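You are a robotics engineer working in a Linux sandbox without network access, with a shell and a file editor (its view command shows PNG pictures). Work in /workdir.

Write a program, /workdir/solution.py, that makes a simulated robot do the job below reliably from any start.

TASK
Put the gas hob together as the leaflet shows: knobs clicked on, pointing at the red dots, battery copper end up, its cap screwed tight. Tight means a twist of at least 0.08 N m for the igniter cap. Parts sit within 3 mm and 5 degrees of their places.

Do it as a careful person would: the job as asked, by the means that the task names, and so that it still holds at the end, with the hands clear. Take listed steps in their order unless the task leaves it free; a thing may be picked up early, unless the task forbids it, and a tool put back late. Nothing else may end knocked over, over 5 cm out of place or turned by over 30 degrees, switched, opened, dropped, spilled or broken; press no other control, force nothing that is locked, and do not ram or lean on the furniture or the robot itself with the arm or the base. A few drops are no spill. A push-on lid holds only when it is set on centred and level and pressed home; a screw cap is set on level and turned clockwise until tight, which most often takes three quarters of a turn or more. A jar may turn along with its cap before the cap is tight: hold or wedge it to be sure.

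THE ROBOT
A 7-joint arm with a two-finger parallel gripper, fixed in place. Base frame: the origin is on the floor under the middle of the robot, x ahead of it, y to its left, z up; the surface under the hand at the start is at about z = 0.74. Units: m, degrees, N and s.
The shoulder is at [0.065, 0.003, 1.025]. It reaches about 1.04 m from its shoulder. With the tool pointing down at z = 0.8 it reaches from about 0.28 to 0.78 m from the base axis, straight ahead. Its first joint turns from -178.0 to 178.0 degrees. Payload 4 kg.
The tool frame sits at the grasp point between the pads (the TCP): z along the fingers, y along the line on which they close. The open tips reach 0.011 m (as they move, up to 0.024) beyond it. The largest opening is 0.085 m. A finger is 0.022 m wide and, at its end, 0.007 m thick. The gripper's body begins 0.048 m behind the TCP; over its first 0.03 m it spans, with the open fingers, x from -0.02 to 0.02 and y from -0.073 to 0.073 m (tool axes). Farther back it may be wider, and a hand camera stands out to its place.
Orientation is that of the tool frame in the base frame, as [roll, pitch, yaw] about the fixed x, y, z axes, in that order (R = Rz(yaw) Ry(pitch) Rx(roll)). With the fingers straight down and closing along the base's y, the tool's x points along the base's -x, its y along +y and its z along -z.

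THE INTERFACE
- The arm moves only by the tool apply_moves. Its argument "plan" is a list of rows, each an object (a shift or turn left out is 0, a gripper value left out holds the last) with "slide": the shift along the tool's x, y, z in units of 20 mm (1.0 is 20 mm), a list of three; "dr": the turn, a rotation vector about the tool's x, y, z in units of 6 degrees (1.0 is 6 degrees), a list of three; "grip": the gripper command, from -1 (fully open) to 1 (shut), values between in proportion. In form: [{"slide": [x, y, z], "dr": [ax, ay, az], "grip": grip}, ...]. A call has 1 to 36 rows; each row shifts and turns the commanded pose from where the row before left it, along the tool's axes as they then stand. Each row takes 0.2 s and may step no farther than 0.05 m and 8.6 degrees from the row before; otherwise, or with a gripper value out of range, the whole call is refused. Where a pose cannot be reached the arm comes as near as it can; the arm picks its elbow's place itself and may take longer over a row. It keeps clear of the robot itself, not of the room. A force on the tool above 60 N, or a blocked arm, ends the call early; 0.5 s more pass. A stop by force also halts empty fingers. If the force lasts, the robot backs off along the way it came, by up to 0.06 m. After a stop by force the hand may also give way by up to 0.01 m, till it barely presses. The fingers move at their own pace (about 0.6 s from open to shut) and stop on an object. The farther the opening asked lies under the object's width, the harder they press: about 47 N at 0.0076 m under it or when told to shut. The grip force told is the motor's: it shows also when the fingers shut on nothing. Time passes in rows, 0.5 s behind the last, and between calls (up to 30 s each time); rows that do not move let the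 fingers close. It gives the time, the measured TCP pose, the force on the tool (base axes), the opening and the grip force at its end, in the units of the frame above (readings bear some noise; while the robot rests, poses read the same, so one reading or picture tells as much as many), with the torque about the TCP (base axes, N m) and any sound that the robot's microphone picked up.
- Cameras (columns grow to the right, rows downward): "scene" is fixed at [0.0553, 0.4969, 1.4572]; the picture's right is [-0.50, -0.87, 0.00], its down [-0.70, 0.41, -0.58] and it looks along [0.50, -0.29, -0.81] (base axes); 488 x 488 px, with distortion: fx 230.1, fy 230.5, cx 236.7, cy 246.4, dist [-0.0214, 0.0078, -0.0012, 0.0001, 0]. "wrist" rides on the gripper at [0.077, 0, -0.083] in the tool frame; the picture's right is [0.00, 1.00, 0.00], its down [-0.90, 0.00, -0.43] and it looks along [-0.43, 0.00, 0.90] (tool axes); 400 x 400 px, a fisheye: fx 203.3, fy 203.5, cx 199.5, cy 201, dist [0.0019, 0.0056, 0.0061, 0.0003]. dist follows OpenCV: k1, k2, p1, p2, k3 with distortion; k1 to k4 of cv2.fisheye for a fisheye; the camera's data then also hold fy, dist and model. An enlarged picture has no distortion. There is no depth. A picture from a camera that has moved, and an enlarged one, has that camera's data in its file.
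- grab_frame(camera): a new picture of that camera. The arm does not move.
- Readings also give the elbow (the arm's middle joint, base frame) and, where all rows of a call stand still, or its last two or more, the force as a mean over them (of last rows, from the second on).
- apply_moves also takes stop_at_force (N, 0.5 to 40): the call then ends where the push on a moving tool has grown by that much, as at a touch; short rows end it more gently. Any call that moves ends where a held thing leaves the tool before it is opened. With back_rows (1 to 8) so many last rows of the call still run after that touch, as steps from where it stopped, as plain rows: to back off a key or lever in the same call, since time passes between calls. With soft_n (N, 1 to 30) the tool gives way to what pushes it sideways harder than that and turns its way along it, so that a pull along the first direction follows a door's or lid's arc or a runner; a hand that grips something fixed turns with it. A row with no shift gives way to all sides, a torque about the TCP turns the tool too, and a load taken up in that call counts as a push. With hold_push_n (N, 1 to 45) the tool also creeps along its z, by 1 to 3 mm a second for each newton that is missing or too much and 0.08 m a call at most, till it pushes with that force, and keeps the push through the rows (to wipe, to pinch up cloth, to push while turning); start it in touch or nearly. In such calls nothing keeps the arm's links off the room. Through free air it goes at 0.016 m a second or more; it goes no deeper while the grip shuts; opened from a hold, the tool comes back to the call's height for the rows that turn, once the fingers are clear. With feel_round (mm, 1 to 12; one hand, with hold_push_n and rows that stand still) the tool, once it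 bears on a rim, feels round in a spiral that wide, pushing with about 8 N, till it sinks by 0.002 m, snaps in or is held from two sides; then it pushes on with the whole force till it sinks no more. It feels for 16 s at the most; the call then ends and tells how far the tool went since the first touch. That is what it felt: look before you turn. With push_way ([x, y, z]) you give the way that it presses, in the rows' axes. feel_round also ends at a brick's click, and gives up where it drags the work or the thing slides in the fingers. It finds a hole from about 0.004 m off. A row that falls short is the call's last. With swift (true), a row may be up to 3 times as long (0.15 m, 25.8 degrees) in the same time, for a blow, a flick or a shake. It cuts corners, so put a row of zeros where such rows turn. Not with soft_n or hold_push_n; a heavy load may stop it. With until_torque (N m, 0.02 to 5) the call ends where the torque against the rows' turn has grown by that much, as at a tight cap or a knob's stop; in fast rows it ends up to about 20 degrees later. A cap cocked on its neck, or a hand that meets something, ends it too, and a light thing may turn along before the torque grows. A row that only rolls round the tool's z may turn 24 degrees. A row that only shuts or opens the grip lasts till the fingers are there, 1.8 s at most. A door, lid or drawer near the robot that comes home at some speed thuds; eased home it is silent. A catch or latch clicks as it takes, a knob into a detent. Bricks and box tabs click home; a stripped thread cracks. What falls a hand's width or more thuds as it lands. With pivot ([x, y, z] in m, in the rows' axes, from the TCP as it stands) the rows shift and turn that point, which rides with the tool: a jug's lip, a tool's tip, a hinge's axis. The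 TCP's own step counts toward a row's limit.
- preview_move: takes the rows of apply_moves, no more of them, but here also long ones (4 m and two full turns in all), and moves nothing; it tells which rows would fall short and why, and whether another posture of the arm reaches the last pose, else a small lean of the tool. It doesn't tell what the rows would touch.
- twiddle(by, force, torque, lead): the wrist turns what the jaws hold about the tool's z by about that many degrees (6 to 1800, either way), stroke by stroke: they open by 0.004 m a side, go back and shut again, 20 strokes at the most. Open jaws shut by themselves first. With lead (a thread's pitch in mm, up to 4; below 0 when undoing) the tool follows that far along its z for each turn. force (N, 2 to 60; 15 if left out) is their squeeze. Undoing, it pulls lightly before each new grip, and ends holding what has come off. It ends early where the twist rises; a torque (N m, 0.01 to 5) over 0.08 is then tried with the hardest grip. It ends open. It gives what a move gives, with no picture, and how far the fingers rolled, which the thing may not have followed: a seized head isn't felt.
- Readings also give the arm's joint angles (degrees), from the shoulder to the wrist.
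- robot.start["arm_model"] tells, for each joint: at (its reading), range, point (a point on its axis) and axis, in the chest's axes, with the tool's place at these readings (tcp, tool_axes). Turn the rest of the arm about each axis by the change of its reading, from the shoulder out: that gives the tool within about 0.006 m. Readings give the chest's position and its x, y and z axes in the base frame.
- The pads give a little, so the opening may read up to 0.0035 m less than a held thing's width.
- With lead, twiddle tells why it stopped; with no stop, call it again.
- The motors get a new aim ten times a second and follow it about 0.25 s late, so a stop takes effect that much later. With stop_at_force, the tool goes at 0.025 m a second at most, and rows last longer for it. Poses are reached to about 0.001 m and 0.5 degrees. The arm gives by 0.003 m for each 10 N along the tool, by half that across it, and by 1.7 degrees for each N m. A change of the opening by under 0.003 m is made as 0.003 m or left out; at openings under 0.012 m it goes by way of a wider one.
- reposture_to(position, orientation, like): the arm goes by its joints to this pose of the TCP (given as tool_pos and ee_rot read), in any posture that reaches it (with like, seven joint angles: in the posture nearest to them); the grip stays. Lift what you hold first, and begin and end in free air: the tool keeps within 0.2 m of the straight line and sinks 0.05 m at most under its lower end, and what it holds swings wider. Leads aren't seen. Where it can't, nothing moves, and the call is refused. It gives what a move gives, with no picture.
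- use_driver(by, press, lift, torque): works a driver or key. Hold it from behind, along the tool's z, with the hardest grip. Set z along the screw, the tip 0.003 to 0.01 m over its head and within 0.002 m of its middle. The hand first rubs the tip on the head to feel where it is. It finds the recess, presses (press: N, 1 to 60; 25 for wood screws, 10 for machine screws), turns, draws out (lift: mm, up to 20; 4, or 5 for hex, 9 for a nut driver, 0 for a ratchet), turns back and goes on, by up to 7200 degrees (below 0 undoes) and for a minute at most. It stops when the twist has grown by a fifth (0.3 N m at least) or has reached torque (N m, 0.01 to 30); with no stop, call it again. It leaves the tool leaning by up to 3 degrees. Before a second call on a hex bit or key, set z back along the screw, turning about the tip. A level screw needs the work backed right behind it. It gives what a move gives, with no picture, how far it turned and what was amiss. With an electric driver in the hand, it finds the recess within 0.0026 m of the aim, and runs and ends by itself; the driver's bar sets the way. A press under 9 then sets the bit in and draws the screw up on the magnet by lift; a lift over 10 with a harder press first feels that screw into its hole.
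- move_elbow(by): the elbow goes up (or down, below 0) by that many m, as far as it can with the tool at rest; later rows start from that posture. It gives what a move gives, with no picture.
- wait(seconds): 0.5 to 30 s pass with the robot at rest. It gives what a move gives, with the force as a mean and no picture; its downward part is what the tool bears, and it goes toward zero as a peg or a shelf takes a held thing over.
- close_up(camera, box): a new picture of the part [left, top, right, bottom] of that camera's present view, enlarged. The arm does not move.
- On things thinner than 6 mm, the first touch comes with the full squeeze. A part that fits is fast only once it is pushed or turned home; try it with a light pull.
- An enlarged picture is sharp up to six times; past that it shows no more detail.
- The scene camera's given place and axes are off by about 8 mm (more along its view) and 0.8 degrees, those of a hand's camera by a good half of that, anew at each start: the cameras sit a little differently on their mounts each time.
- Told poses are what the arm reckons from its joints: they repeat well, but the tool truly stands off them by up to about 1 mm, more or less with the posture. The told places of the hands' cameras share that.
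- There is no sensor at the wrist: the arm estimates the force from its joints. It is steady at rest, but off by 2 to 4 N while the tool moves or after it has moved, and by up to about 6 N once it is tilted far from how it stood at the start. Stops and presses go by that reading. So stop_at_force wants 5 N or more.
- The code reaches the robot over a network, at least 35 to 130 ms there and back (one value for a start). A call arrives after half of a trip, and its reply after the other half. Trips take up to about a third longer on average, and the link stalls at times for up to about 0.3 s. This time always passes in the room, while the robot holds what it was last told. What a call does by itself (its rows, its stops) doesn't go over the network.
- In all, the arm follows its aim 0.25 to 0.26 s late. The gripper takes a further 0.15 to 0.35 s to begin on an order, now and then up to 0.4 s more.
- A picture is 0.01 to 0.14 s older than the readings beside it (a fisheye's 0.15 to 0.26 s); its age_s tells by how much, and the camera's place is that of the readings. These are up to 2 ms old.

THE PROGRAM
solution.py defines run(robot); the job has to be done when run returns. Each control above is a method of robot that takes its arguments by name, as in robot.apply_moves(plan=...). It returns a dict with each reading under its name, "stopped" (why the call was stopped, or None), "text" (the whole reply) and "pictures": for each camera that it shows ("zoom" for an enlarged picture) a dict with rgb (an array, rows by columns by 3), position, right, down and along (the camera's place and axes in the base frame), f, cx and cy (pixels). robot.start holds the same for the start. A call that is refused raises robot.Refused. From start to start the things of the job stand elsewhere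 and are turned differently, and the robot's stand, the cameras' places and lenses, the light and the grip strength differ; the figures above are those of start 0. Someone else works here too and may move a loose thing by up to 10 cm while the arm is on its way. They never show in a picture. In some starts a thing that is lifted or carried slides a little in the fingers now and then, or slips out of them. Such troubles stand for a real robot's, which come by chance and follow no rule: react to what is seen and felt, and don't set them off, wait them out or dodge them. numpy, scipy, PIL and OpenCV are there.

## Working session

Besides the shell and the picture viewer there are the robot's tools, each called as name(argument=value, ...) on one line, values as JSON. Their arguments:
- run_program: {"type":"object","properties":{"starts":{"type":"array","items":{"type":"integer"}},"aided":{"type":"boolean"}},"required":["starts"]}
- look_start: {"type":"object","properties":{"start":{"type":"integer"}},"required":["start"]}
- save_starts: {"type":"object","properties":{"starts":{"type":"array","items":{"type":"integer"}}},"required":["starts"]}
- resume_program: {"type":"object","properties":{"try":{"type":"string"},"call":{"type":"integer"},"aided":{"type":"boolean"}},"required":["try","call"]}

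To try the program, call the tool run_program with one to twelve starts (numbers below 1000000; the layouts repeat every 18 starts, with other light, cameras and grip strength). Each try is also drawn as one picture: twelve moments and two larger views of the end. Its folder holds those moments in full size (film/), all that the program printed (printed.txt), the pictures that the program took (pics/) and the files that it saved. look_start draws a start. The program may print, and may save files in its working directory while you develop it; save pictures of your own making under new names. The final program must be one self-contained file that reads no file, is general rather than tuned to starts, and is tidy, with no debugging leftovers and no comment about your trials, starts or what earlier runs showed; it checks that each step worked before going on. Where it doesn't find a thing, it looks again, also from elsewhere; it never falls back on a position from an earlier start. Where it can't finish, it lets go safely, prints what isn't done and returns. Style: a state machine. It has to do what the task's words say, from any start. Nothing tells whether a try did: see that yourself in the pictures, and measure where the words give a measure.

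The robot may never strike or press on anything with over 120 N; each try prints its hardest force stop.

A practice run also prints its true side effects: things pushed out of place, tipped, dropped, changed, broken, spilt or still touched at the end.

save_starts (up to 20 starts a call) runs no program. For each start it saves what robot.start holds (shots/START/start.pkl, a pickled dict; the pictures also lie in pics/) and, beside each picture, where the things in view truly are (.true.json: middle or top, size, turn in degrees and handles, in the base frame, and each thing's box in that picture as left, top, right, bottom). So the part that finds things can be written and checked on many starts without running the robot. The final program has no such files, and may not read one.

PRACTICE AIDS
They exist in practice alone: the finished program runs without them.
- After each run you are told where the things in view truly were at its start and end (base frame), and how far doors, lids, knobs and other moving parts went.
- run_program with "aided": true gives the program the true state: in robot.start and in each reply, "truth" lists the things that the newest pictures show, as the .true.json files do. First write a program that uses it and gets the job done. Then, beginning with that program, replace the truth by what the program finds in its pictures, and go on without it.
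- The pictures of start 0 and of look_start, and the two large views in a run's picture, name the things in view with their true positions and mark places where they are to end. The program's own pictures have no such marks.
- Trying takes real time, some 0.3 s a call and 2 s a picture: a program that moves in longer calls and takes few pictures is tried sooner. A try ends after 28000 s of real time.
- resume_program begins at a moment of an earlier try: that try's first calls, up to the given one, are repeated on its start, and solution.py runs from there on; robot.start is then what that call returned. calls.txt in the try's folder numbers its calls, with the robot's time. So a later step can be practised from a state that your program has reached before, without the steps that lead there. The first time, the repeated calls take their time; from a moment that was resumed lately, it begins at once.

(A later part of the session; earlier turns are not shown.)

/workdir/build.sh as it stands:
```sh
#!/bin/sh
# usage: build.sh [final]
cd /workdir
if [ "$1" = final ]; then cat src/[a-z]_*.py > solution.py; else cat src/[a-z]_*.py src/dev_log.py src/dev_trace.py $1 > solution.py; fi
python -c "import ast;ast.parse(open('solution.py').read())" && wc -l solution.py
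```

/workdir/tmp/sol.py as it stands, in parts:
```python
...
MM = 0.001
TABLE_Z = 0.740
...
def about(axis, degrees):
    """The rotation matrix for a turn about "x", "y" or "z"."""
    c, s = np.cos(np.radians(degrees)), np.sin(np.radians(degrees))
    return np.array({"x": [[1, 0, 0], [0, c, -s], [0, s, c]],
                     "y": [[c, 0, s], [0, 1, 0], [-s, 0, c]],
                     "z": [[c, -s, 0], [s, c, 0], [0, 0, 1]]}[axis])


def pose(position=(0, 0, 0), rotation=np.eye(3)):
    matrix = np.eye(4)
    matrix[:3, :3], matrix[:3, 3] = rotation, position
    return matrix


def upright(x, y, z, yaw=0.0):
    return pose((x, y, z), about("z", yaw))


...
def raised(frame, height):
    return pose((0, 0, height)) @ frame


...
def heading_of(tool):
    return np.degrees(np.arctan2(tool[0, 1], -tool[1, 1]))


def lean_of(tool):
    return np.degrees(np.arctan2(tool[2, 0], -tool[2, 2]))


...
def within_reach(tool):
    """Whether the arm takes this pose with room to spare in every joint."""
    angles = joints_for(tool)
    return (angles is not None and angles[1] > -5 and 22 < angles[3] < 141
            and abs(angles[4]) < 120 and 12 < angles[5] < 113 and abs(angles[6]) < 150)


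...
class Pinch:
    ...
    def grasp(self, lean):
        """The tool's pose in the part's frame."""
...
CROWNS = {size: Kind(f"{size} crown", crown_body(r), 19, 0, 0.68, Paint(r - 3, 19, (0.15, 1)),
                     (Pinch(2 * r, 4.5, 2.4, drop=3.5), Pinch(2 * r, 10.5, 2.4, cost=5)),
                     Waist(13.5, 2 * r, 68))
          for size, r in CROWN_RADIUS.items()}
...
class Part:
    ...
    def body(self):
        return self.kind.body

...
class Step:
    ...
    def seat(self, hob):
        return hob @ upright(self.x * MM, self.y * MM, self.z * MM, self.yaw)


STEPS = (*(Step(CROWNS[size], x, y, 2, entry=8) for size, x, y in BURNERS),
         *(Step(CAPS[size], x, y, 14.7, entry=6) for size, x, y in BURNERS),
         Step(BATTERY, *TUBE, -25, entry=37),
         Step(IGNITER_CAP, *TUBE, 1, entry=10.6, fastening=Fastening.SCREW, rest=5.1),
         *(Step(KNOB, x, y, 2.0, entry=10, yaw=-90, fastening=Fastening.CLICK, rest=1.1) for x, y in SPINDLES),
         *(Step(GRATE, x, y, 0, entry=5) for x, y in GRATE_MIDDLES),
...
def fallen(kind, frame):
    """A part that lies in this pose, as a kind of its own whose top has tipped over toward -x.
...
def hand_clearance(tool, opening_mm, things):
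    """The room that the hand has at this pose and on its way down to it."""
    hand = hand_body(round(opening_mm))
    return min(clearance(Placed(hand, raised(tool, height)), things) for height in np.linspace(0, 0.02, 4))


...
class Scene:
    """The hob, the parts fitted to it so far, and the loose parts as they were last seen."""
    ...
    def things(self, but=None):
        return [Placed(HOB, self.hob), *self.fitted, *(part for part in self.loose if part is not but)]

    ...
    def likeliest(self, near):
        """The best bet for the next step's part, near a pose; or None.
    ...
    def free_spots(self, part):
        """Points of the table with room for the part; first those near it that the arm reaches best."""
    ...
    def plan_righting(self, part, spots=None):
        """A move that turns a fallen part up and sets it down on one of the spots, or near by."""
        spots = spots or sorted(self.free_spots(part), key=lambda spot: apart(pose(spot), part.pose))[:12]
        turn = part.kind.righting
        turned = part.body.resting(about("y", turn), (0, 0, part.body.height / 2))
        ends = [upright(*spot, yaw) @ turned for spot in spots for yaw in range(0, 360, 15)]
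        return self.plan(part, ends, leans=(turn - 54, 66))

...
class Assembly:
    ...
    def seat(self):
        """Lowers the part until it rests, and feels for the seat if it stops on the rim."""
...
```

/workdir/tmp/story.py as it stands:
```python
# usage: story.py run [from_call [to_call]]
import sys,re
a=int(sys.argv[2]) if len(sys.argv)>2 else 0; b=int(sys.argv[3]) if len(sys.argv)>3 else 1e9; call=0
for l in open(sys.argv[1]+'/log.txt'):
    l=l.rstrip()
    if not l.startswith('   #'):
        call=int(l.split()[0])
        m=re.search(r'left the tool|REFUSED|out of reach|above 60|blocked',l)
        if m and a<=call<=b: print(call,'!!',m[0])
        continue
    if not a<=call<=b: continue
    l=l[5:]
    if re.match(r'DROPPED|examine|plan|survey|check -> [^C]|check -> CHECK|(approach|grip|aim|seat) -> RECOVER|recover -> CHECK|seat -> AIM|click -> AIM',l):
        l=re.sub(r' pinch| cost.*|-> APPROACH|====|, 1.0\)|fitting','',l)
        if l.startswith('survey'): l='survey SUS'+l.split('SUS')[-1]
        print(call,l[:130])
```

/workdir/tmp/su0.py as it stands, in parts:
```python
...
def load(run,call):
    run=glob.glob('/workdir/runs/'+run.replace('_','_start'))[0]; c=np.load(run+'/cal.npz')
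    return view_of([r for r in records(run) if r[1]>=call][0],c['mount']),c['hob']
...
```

```bash
cd /workdir && awk '/^110 /{p=1} p' runs/043_start45/log.txt | grep -v close_up | cut -c1-215 | sed -e 's/push_way=\[[^]]*\]//' -e 's/ M \[[^]]*\]//' | head -105 | tail -103 | awk 'NR<=40 || NR>=80'; echo; tail -22 runs/043_start20/log.txt | cut -c1-200; python tmp/story.py runs/043_start20 | cut -c1-150 | tail -32
```

```text
111 apply plan=8 t323.1 [463.5, 248.9, 823.0] [179.9, 0.1, 75.1] F [-0.3, -1.3, 2.3] w 68.5 g 0.1 q [34, 37, 4, 99, -3, 44, 46]  
   # approach fit s0.85 v1.00 d [0.2, -0.2, 0.0] r [0.0, 0.0, -0.0]
   # approach -> GRIP 0.1s 
113 apply plan=17 stop_at_force=6 t327.4 [462.9, 249.2, 762.0] [179.9, 0.1, 75.2] F [-0.8, -1.0, 2.2] w 68.5 g 0.0 q [34, 44, 4, 101, -4, 36, 47]  
114 apply plan=3 t329.2 [463.0, 249.2, 762.3] [179.8, 0.1, 75.2] F [-0.7, -0.8, 2.2] w 51.7 g 47.2 q [34, 44, 4, 101, -4, 36, 47]  
   # grip -> CARRY 0.0s 
115 apply plan=6 t331.3 [463.6, 249.2, 868.3] [-180.0, -0.1, 75.5] F [0.8, -1.9, -1.5] w 51.7 g 48.0 q [34, 33, 4, 96, -3, 51, 46]  
116 apply plan=8 t333.5 [470.0, 285.7, 867.9] [-179.9, -0.1, 30.3] F [0.9, -2.0, -1.0] w 51.7 g 47.0 q [45, 36, 16, 91, -12, 54, 6]  
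   # carry -> AIM 0.0s 
   # held s0.82 v0.97 d [0.1, -0.4, -0.1] r [0.1, -0.1, -0.0]
   # aim -> SEAT 0.1s 
118 apply plan=29 stop_at_force=6 t340.3 [470.1, 285.3, 762.5] [-179.9, -0.1, 29.8] F [0.9, -1.9, 2.1] w 51.7 g 47.5 q [43, 46, 13, 96, -15, 40, 8] stopped in row 29: the force on the tool change
   # seat -> LET_GO 0.0s height left 0.1
119 apply plan=3 t342.1 [470.1, 285.3, 762.5] [-179.9, -0.1, 29.9] F [0.7, -2.2, 2.1] w 68.0 g 0.1 q [43, 46, 13, 96, -15, 40, 8]  
120 apply plan=6 t343.9 [469.7, 285.4, 812.7] [-179.9, -0.2, 29.9] F [0.8, -1.5, 0.6] w 68.0 g 0.0 q [44, 41, 14, 94, -13, 46, 6]  
   # let_go -> SEARCH 0.0s 
121 apply plan=11 t346.7 [445.4, 269.4, 1080.5] [179.9, -8.5, 4.8] F [-0.7, -2.0, 0.5] w 68.0 g 0.0 q [56, 17, 26, 82, -3, 75, -27]  
122 repos  t348.7 [445.9, 268.0, 1080.0] [-179.9, -8.8, 4.6] F [-0.1, -2.6, 0.4] w 68.0 g 0.1 q [37, 16, 0, 82, 5, 75, -34]  
   # search -> CHOOSE 4.2s ([('medium crown', 0, 0.427, 0.582, 0.74, 0.88)], 'SUS', [[0.47, 0.285, 0.74], [0.46, 0.281, 0.74]])
   # choose -> EXAMINE 0.0s 
124 apply plan=6 t354.8 [434.7, 263.4, 970.4] [180.0, -8.4, -25.0] F [0.1, -2.3, 0.1] w 68.0 g 0.0 q [44, 22, 5, 95, 7, 60, -67]  
126 apply plan=18 t359.2 [434.5, 263.7, 969.5] [179.8, -8.2, 95.1] F [2.0, -3.0, 2.4] w 68.0 g 0.2 q [12, 24, -26, 94, 4, 60, 58]  
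127 repos  t361.0 [434.7, 263.9, 969.6] [179.8, -8.3, 95.1] F [1.0, -3.1, -0.1] w 68.0 g 0.0 q [28, 22, -3, 95, -7, 60, 68]  
   # examine -> PLAN 10.4s ('medium crown', 112, 180, 0.46, 0.28, 0.74, 0.8)
   # plan -> MAKE_ROOM 45.6s 
   # make_room -> DRAG 0.0s 
129 apply plan=3 t393.1 [434.9, 263.8, 969.6] [179.8, -8.3, 95.1] F [0.8, -3.1, -0.2] w 0.0 g 33.0 q [28, 22, -3, 95, -7, 60, 68]  
130 apply plan=19 t397.6 [460.7, 279.8, 817.9] [180.0, 0.4, 0.3] F [0.4, -1.6, 1.6] w 0.0 g 33.7 q [47, 40, 19, 96, -17, 47, -20]  
131 apply plan=12 stop_at_force=6 t400.6 [460.3, 280.1, 778.0] [179.8, 0.1, -0.1] F [1.2, -2.0, 2.0] w 0.0 g 33.4 q [46, 44, 17, 98, -18, 41, -20]  
132 apply plan=12 hold_push_n=6  t403.6 [460.3, 280.5, 763.9] [179.8, 0.0, -0.1] F [0.1, -2.6, 6.0] w 0.0 g 33.8 q [46
133 apply plan=10 hold_push_n=6  t406.2 [438.0, 279.3, 763.8] [-179.7, -0.3, 0.2] F [4.8, -2.4, 4.7] w 0.0 g 38.8 q [47, 44, 16, 102, 
134 apply plan=8 t408.4 [434.7, 279.8, 841.4] [-179.7, -0.3, 0.2] F [1.3, -2.2, 1.0] w 0.0 g 33.4 q [49, 36, 19, 100, -15, 47, -23]  
135 apply plan=3 t410.5 [434.6, 279.8, 841.2] [-179.7, -0.2, 0.2] F [1.3, -2.1, 1.1] w 85.3 g 0.1 q [49, 36, 19, 100, -15, 47, -23]  
   # drag -> RECOVER 0.7s 
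136 apply plan=7 t412.5 [435.1, 279.4, 908.9] [-179.7, -0.3, 0.2] F [0.1, -2.4, 0.9] w 85.3 g 0.1 q [50, 30, 21, 95, -12, 57, -25]  
   # recover -> SEARCH 0.0s 
137 apply plan=9 t414.9 [411.2, 261.1, 1078.9] [179.8, -7.1, 25.5] F [0.9, -3.2, -1.1] w 85.3 g 0.1 q [51, 12, 18, 87, -2, 74, -8]  
   # search -> CHOOSE 4.0s ([('medium crown', 0, 0.427, 0.582, 0.74, 0.88), ('medium crown', 0, 0.435, 0.28, 0.74, 0.7)], 'SUS', [[0.435, 0.279, 0.74]])
   # choose -> EXAMINE 0.0s 
139 apply plan=9 t421.4 [411.1, 262.6, 969.2] [179.9, -7.3, -23.4] F [-0.2, -2.4, 0.3] w 85.3 g 0.0 q [61, 20, 27, 98, -3, 60, -58]  
171 apply plan=7 t566.5 [410.5, 261.4, 970.2] [-179.9, -7.5, -23.3] F [0.2, -1.9, -0.3] w 0.0 g 0.0 q [61, 20, 27, 99, -3, 59, -58]  
172 repos  t568.5 [410.7, 261.8, 969.7] [-179.9, -7.5, -23.3] F [-0.5, -1.2, -2.5] w 0.0 g 0.0 q [41, 19, 0, 98, 8, 59, -68]  
174 apply plan=18 t572.9 [410.3, 262.0, 970.0] [179.9, -7.3, 97.0] F [0.8, -2.3, -0.9] w 0.0 g 0.1 q [11, 22, -29, 97, 5, 59, 57]  
175 repos  t575.7 [411.5, 262.3, 971.1] [-179.9, -7.5, 96.9] F [0.9, -1.4, 0.1] w 0.0 g 0.0 q [31, 20, -1, 98, -7, 60, 68]  
   # examine -> CHOOSE 9.8s None
   # choose -> EXAMINE 0.0s 
177 apply plan=17 t589.9 [303.1, 223.3, 969.6] [-179.9, -1.3, -17.3] F [1.1, -1.3, -2.0] w 0.4 g 0.1 q [51, 8, 8, 114, 0, 58, -60]  
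179 apply plan=18 t594.3 [302.5, 223.2, 969.5] [-179.9, -1.0, 102.8] F [1.3, -2.0, 0.3] w 0.4 g 0.0 q [41, 8, -1, 113, -1, 58, 62]  
   # examine -> CHOOSE 9.3s None
181 apply plan=13 t606.2 [380.1, 508.0, 1079.2] [179.9, -16.9, 57.7] F [1.1, -1.3, -0.6] w 0.4 g 0.1 q [58, 28, 0, 66, 0, 69, 0]  
   # choose -> PLAN 2.8s 
   # plan -> APPROACH 1.3s ==== medium crown at [0.427, 0.582, 0.74] fitting True pinch w52 yaw0 lean 0 cost 3.2
183 apply plan=12 t613.6 [427.5, 582.3, 824.6] [180.0, 0.0, 60.0] F [0.9, -2.1, 1.1] w 0.4 g 0.1 q [58, 65, 0, 37, 0, 78, 2]  
   # approach fit s0.68 v0.89 d [0.4, -0.3, 0.0] r [0.0, 0.0, -0.0]
   # approach -> GRIP 0.1s 
185 apply plan=16 stop_at_force=6 t617.2 [428.5, 583.3, 783.7] [-179.7, -0.2, 60.1] F [0.8, -0.8, 1.1] w 0.4 g 0.1 q [57, 68, -1, 40, 0, 73, 2] stopped in row 15: the force on the tool changed by
   # grip -> RECOVER 0.0s 
186 apply plan=3 t618.5 [428.3, 582.2, 784.0] [-179.9, -0.1, 60.1] F [0.6, -1.2, 1.0] w 0.4 g 0.0 q [57, 67, -1, 40, 0, 73, 2]  
187 apply plan=11 t621.3 [427.3, 582.1, 909.0] [-179.8, -0.2, 60.1] F [-0.6, -2.2, -0.1] w 0.4 g 0.1 q [57, 62, -1, 28, 1, 90, 2]  
   # recover -> SEARCH 0.0s 
188 apply plan=10 t624.2 [379.0, 507.5, 1079.6] [180.0, -17.0, 36.2] F [-0.5, -0.8, 0.7] w 0.4 g 0.0 q [65, 29, 6, 65, 4, 71, -24]  
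   # search -> CHOOSE 2.8s ([('medium crown', 0, 0.428, 0.583, 0.74, 0.85)], 'SUS', [[0.427, 0.582, 0.74], [0.337, 0.453, 0.74]])
190 apply plan=5 t628.8 [379.0, 508.0, 1079.6] [179.8, -16.9, 57.9] F [-0.6, -0.9, -0.5] w 0.4 g 0.1 q [57, 28, -1, 66, 1, 69, 0]  
   # choose -> PLAN 2.7s 

503 apply plan=8 t1396.3 [460.8, -447.0, 1080.1] [179.9, -21.9, -74.9] F [2.8, 0.9, 0.1] M [-0.23, 0.48, -0.16] w 60.5 g 0.0 q [-44, 27, -4, 70, 15, 66, -38]  
504 close_up {'box': [79, 45, 240, 207]}
505 apply plan=7 t1400.1 [554.8, -339.3, 1079.4] [-180.0, -18.6, -61.0] F [1.2, 0.2, -0.9] M [-0.11, 0.24, 0.05] w 60.5 g 0.0 q [-35, 29, -10, 65, 16, 71, -37]  
506 close_up {'box': [93, 67, 263, 238]}
507 apply plan=10 t1405.3 [455.3, -135.8, 1080.3] [-180.0, -6.7, -45.8] F [0.9, -1.1, 0.0] M [0.07, 0.13, 0.06] w 60.5 g 0.1 q [-31, 11, -17, 88, 7, 75, -33]  
508 close_up {'box': [104, 59, 282, 237]}
509 apply plan=10 t1414.8 [455.6, 106.7, 1079.8] [-180.0, -6.3, -12.0] F [0.4, 0.0, -1.1] M [-0.03, 0.02, -0.02] w 60.5 g 0.1 q [-10, 12, -34, 89, 10, 76, -37]  
510 repos  t1417.1 [455.2, 106.2, 1079.8] [-180.0, -6.1, -11.5] F [1.5, 0.2, -1.0] M [-0.04, 0.19, 0.08] w 60.5 g 0.0 q [16, 10, -1, 90, 3, 75, -29]  
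511 close_up {'box': [104, 57, 283, 236]}
   # survey -> CHOOSE 42.6s ([('battery', 0, 0.509, -0.503, 0.74, 1.0), ('grate', 0, 0.652, 0.391, 0.74, 0.99), ('grate', 0, 0.627, -0.377, 0.74, 0.98), ('igniter cap', 0, 0.547, -0.555, 0.74, 0.98), 
   # choose -> EXAMINE 0.0s 
512 apply plan=10 t1427.5 [632.3, 181.0, 970.4] [180.0, -22.1, -42.5] F [1.4, 0.4, -1.3] M [-0.14, 0.16, 0.06] w 60.5 g 0.1 q [32, 37, 8, 72, 17, 64, -75]  
513 close_up {'box': [41, 105, 110, 175]}
514 apply plan=18 t1431.8 [631.5, 180.2, 969.9] [-180.0, -22.2, 77.2] F [1.4, -1.6, -1.3] M [0.24, 0.02, 0.1] w 60.5 g 0.0 q [-15, 44, -43, 71, 10, 62, 57]  
515 repos  t1434.4 [632.1, 181.1, 970.0] [-179.6, -21.9, 77.5] F [1.6, -1.7, -0.5] M [0.16, 0.19, 0.04] w 60.5 g 0.0 q [6, 38, -1, 71, -22, 66, 79]  
516 close_up {'box': [287, 104, 357, 174]}
   # examine -> CHOOSE 5.9s None
   # choose -> SURVEY 0.0s 
517 apply plan=3 t1440.5 [632.1, 181.0, 969.9] [-179.6, -21.9, 77.5] F [1.5, -1.7, -0.5] M [0.16, 0.18, 0.03] w 60.5 g 0.1 q [6, 38, -2, 71, -22, 66, 79]  
518 apply plan=2 t1441.5 [632.1, 181.0, 969.9] [-179.6, -21.9, 77.5] F [1.6, -1.7, -0.5] M [0.16, 0.19, 0.04] w 60.5 g 0.0 q [6, 38, -2, 71, -22, 66, 79]  
519 apply plan=15 t1445.0 [419.0, -0.1, 1079.2] [-180.0, -4.3, 0.0] F [1.6, 0.2, -0.6] M [-0.07, 0.23, 0.01] w 60.5 g 0.0 q [14, 3, 15, 97, -1, 75, 2]  
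   # finish -> DONE 0.0s 
213 plan  1.1s  medium crown at [0.328, 0.382, 0.74]  True w52 yaw0 lean 0
226 plan  0.8s  small crown at [0.263, 0.32, 0.74]  True w42 yaw0 lean 0
236 DROPPED small crown [0.378, 0.193, 0.884]
244 examine -> PLAN 8.7s ('small crown', 0, 0, 0.363, 0.18, 0.81
244 plan  1.3s  small crown at [0.363, 0.18, 0.81]  True w42 yaw0 lean 0
258 plan  1.2s  large cap at [0.367, -0.439, 0.74]  True w62 yaw0 lean 0
266 DROPPED large cap [0.367, -0.44, 0.843]
275 examine -> PLAN 11.0s ('large cap', 0, 0, 0.42, -0.35, 0.74
275 plan  1.3s  large cap at [0.42, -0.35, 0.74]  True w62 yaw0 lean 0
289 plan  1.0s  medium cap at [0.346, -0.295, 0.74]  True w54 yaw0 lean 0
297 DROPPED medium cap [0.346, -0.295, 0.83]
305 examine -> PLAN 9.9s ('medium cap', 0, 6, 0.358, -0.274, 0.741
305 plan  1.5s  medium cap at [0.358, -0.274, 0.741]  True w54 yaw0 lean -10
312 aim -> RECOVER 0.5s
322 examine -> PLAN 10.4s ('medium cap', 0, 0, 0.36, -0.278, 0.74
322 plan  1.2s  medium cap at [0.36, -0.278, 0.74]  True w54 yaw0 lean 0
335 plan  1.2s  medium cap at [0.273, -0.397, 0.74]  True w54 yaw0 lean 0
345 DROPPED medium cap [0.301, -0.38, 0.889]
353 examine -> CHOOSE 8.4s None
357 examine -> PLAN 8.6s ('medium cap', 0, 0, 0.335, -0.45, 0.74
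357 plan  1.2s  medium cap at [0.335, -0.45, 0.74]  True w54 yaw0 lean 0
370 plan  1.0s  small cap at [0.291, -0.204, 0.74]  True w44 yaw0 lean 0
380 DROPPED small cap [0.313, -0.177, 0.891]
388 examine -> CHOOSE 7.8s None
414 survey SUS', [[0.359, -0.591, 0.74]])
420 examine -> CHOOSE 7.7s None
446 survey SUS', [[0.895, 0.26, 0.74], [0.687, 0.115, 0.74]])
451 examine -> CHOOSE 8.6s None
457 examine -> CHOOSE 6.5s None
484 survey SUS', [])
511 survey SUS', [[0.883, 0.261, 0.74]])
516 examine -> CHOOSE 5.9s None
```

```bash
cd /workdir; awk '/^153 /{p=1} p' runs/043_start45/log.txt | grep -v close_up | sed -e 's/push_way=\[[^]]*\]//' -e 's/ M \[[^]]*\]//' | cut -c1-200 | head -26; grep -A14 "^305 \|^306 " runs/043_start20/log.txt | grep -v close_up | sed -e 's/ M \[[^]]*\]//' | cut -c1-190 | tail -14; grep -A8 "^310 " runs/043_start20/log.txt | grep "#"
```

```text
153 apply plan=13 t484.4 [437.3, 262.5, 1080.2] [-179.7, -8.2, 74.3] F [0.5, -1.6, 0.9] w 84.8 g 0.1 q [34, 16, 4, 82, -7, 77, 46]  
   # search -> CHOOSE 4.1s ([('medium crown', 0, 0.427, 0.582, 0.74, 0.88), ('medium crown', 0, 0.459, 0.28, 0.74, 0.71)], 'SUS', [[0.461, 0.28, 0.74]])
   # choose -> EXAMINE 0.0s 
155 apply plan=15 t492.2 [435.0, 263.0, 969.3] [-179.8, -8.1, -25.0] F [-0.3, -2.8, 0.8] w 84.8 g 0.0 q [57, 22, 24, 95, -2, 60, -59]  
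156 repos  t494.2 [434.7, 262.4, 970.3] [-179.9, -8.2, -24.9] F [-0.4, -1.6, 0.4] w 84.8 g 0.1 q [40, 22, 0, 95, 8, 60, -69]  
158 apply plan=18 t498.6 [435.0, 262.8, 970.1] [179.8, -8.3, 94.8] F [0.9, -2.9, 1.6] w 84.8 g 0.0 q [8, 25, -31, 94, 6, 60, 56]  
159 repos  t500.7 [434.4, 262.4, 970.1] [-179.8, -8.1, 95.3] F [0.5, -2.8, 0.7] w 84.8 g 0.0 q [29, 22, -2, 94, -8, 61, 69]  
   # examine -> PLAN 9.7s ('medium crown', 112, 180, 0.459, 0.28, 0.74, 0.8)
   # plan -> MAKE_ROOM 40.6s 
   # make_room -> DRAG 0.0s 
161 apply plan=3 t533.0 [434.7, 262.7, 970.1] [-180.0, -8.3, 94.9] F [1.1, -1.8, 0.8] w 0.0 g 38.0 q [29, 22, -2, 95, -8, 60, 68]  
162 apply plan=19 t537.5 [458.8, 279.4, 817.1] [-180.0, 0.0, -0.1] F [0.2, -1.8, 0.4] w 0.0 g 37.9 q [46, 40, 18, 97, -16, 46, -21]  
163 apply plan=11 stop_at_force=6 t540.3 [458.6, 280.1, 777.4] [-180.0, 0.1, -0.1] F [2.1, -1.3, 0.3] w 0.0 g 37.9 q [45, 44, 16, 98, -18, 41, -20]  
164 apply plan=12 hold_push_n=6  t543.3 [458.8, 280.0, 764.0] [-180.0, 0.0, -0.1] F [0.7, -1.6, 5.5] w 0.0 g 37.7 q [45, 45, 16, 98, -18, 39, -20]  
165 apply plan=10 hold_push_n=6  t545.9 [438.1, 280.6, 764.1] [-179.8, -0.5, -0.2] F [4.6, -2.1, 6.8] w 0.0 g 37.6 q [47, 44, 16, 102, -18, 36, -21]  
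166 apply plan=8 t548.1 [434.4, 280.4, 840.2] [-180.0, -0.1, -0.2] F [1.3, -2.1, -0.8] w 0.0 g 37.7 q [49, 36, 18, 100, -15, 47, -24]  
167 apply plan=3 t554.9 [435.2, 280.3, 840.7] [179.9, 0.1, 0.0] F [2.3, -1.7, -2.0] w 0.0 g 0.1 q [49, 36, 18, 99, -14, 47, -24]  
   # drag -> RECOVER 0.6s 
168 apply plan=7 t557.6 [434.7, 279.8, 908.5] [180.0, -0.1, 0.0] F [1.2, -1.9, -0.7] w 0.0 g 0.1 q [50, 30, 20, 95, -11, 57, -26]  
   # recover -> SEARCH 0.0s 
169 apply plan=9 t560.1 [410.3, 261.7, 1079.2] [-180.0, -7.3, 15.2] F [-0.4, -1.7, -0.6] w 0.0 g 0.0 q [53, 12, 19, 87, -2, 74, -20]  
   # search -> CHOOSE 4.1s ([('medium crown', 0, 0.427, 0.582, 0.74, 0.88)], 'SUS', [[0.435, 0.28, 0.74], [0.3, 0.221, 0.74]])
   # choose -> EXAMINE 0.0s 
171 apply plan=7 t566.5 [410.5, 261.4, 970.2] [-179.9, -7.5, -23.3] F [0.2, -1.9, -0.3] w 0.0 g 0.0 q [61, 20, 27, 99, -3, 59, -58]  
172 repos  t568.5 [410.7, 261.8, 969.7] [-179.9, -7.5, -23.3] F [-0.5, -1.2, -2.5] w 0.0 g 0.0 q [41, 19, 0, 98, 8, 59, -68]  
174 apply plan=18 t572.9 [410.3, 262.0, 970.0] [179.9, -7.3, 97.0] F [0.8, -2.3, -0.9] w 0.0 g 0.1 q [11, 22, -29, 97, 5, 59, 57]  
   # plan -> APPROACH 1.5s ==== medium cap at [0.358, -0.274, 0.741] fitting True pinch w54 yaw0 lean -10 cost 4.2
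306 apply plan=18 t827.9 [356.3, -275.5, 825.0] [-176.6, 5.8, -88.9] F [0.7, -0.5, 0.2] w 70.3 g 0.0 q [-44, 32, 6, 111, -14, 41, -29]  
   # approach fit s0.68 v0.90 d [0.3, -1.6, 0.0] r [-0.0, -0.0, -0.3]
   # approach -> GRIP 0.1s 
308 apply plan=16 stop_at_force=6 t831.8 [356.3, -277.5, 764.6] [-176.6, 5.8, -89.4] F [1.1, 0.1, 0.5] w 70.3 g 0.0 q [-46, 39, 4, 112, -17, 31, -26]  
309 apply plan=3 t833.8 [356.4, -277.6, 765.0] [-176.4, 5.8, -89.4] F [0.6, 0.3, 0.5] w 53.6 g 51.1 q [-46, 39, 4, 113, -17, 31, -26]  
   # grip -> CARRY 0.0s 
310 apply plan=6 t835.7 [356.5, -276.5, 880.8] [-176.3, 5.7, -88.9] F [1.0, -0.4, -1.6] w 53.1 g 50.5 q [-44, 26, 6, 107, -12, 50, -32]  
311 apply plan=17 t839.6 [575.5, 146.9, 879.3] [-179.9, 10.0, 14.8] F [1.3, -0.9, -1.9] w 53.1 g 50.6 q [6, 48, -19, 68, 13, 76, -10]  
   # carry -> AIM 0.0s 
   # held s0.38 v0.89 d [1.5, -0.1, -2.5] r [0.4, -13.2, -0.0]
   # aim -> RECOVER 0.5s 
313 apply plan=19 stop_at_force=12 t860.7 [356.4, -276.0, 880.9] [-176.3, 5.7, -88.8] F [1.9, -0.4, -2.0] w 53.1 g 49.7 q [-43, 26, 7, 107, -12, 50, -32]  
314 apply plan=31 stop_at_force=6 t867.0 [357.7, -277.6, 774.9] [-176.4, 5.7, -89.3] F [0.9, -1.4, -1.1] w 53.1 g 50.5 q [-46, 38, 3, 112, -16, 32, -28] stopped in row 29: the force on the t
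   # carry -> AIM 0.0s 
   # held s0.38 v0.89 d [1.5, -0.1, -2.5] r [0.4, -13.2, -0.0]
   # aim -> RECOVER 0.5s 
```

```bash
cd /workdir; grep -m1 "survey -> " runs/043_start45/log.txt | cut -c1-1200; ./build.sh final >/dev/null && cp solution.py tmp/sol.py && cat > tmp/r1.py <<'EOF'
import sys,time,re; sys.path.insert(0,'/workdir/tmp')
from sol import *
np.set_printoptions(precision=3,suppress=True)
KINDS={s.kind.name:s.kind for s in STEPS}
def scene_of(run,n,skip=()):
    hob=np.load(f'/workdir/runs/{run}/cal.npz')['hob']; sc=Scene(hob)
    line=[l for l in open(f'/workdir/runs/{run}/log.txt') if 'survey -> ' in l][0]
    loose=re.findall(r"\('([a-z ]+)', [\d.]+, ([-\d.]+), ([-\d.]+), ([-\d.]+), ([\d.]+)\)",line)
    sc.loose=[Part(KINDS[k],upright(float(x),float(y),float(z))) for k,x,y,z,q in loose]
    for s in STEPS[:n]:
        sc.loose.remove(sc.likeliest(s.seat(hob))); sc.fitted.append(Part(s.kind,s.seat(hob)))
    return sc
def flipped(kind,x,y,yaw=0): return fallen(kind,upright(x,y,TABLE_Z+kind.body.height,yaw)@pose(rotation=about('y',180)))
if __name__=='__main__':
    sc=scene_of('043_start45',1); sc.loose.remove(sc.likeliest(pose((.44,.26,0))))
    for yaw in range(0,15,3):
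        p=flipped(CROWNS['medium'],.46,.28,yaw); m=sc.plan_righting(p); print(yaw,m and (m.cost,m.end[:3,3],heading_of(m.start@m.grasp),lean_of(m.start@m.grasp)))
    spots=sc.free_spots(p); print(len(spots))
    ends=[upright(*s) for s in spots]
    for s in spots:
        q=Part(p.kind,upright(*s)); things=[sc.table,*sc.things(),*sc.keep_out]
        ok=[(lean,yaw) for lean in (58,62,66) for yaw in range(0,360,5) if within_reach(t:=upright(*s,yaw)@p.kind.pinches[0].grasp(lean)) and within_reach(raised(t,.11))]
        ok2=[(l,y) for l,y in ok if hand_clearance(upright(*s,y)@p.kind.pinches[0].grasp(l),68,things)>.8*MM]
        print(s[:2],len(ok),len(ok2),bool(ok2) and bool(sc.plan_righting(q,[s])),bool(ok2) and bool(sc.plan_righting(q)),flush=True)
EOF
timeout 550 python tmp/r1.py
```

```text
   # survey -> CHOOSE 25.4s ([('grate', 0, 0.684, 0.325, 0.74, 1.0), ('grate', 0, 0.68, -0.455, 0.74, 0.99), ('igniter cap', 0, 0.638, -0.685, 0.74, 0.98), ('battery', 0, 0.538, -0.657, 0.74, 0.96), ('knob', 0, 0.388, 0.421, 0.74, 0.92), ('large crown', 0, 0.331, 0.255, 0.74, 0.9), ('knob', 0, 0.485, 0.449, 0.74, 0.89), ('trivet', 0, 0.41, -0.585, 0.74, 0.88), ('medium crown', 0, 0.427, 0.582, 0.74, 0.88), ('small cap', 0, 0.326, -0.287, 0.74, 0.88), ('knob', 0, 0.498, 0.521, 0.74, 0.88), ('small crown', 0, 0.404, 0.501, 0.74, 0.87), ('knob', 0, 0.537, 0.582, 0.74, 0.87), ('medium cap', 0, 0.355, -0.447, 0.74, 0.82), ('medium crown', 0, 0.438, 0.259, 0.74, 0.8), ('large cap', 0, 0.444, -0.457, 0.74, 0.79), ('medium cap', 0, 0.452, -0.349, 0.74, 0.76)], 'SUS', [])
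0 None
3 None
6 None
9 None
12 None
12
[0.46 0.37] 44 3 False False
[0.46 0.34] 40 3 False False
[0.46 0.31] 35 8 False False
[0.43 0.34] 34 7 False False
[0.46 0.28] 28 13 False False
[0.43 0.31] 26 0 False False
[0.4  0.34] 26 15 True True
[0.43 0.28] 1 0 False False
[0.4  0.31] 0 0 False False
[0.37 0.34] 0 0 False False
[0.4  0.28] 0 0 False False
[0.37 0.31] 0 0 False False
```

```bash
cd /workdir && ls && wc -l src/*.py
```

```text
build.sh
old
pics
runs
shots
solution.py
src
start0
tmp
   93 src/a_head.py
  192 src/b_shapes.py
  154 src/c_arm.py
  256 src/d_vision.py
   29 src/dev_log.py
   39 src/dev_trace.py
  242 src/e_parts.py
   98 src/f_plan.py
  169 src/g_scene.py
  388 src/h_job.py
 1660 total
```

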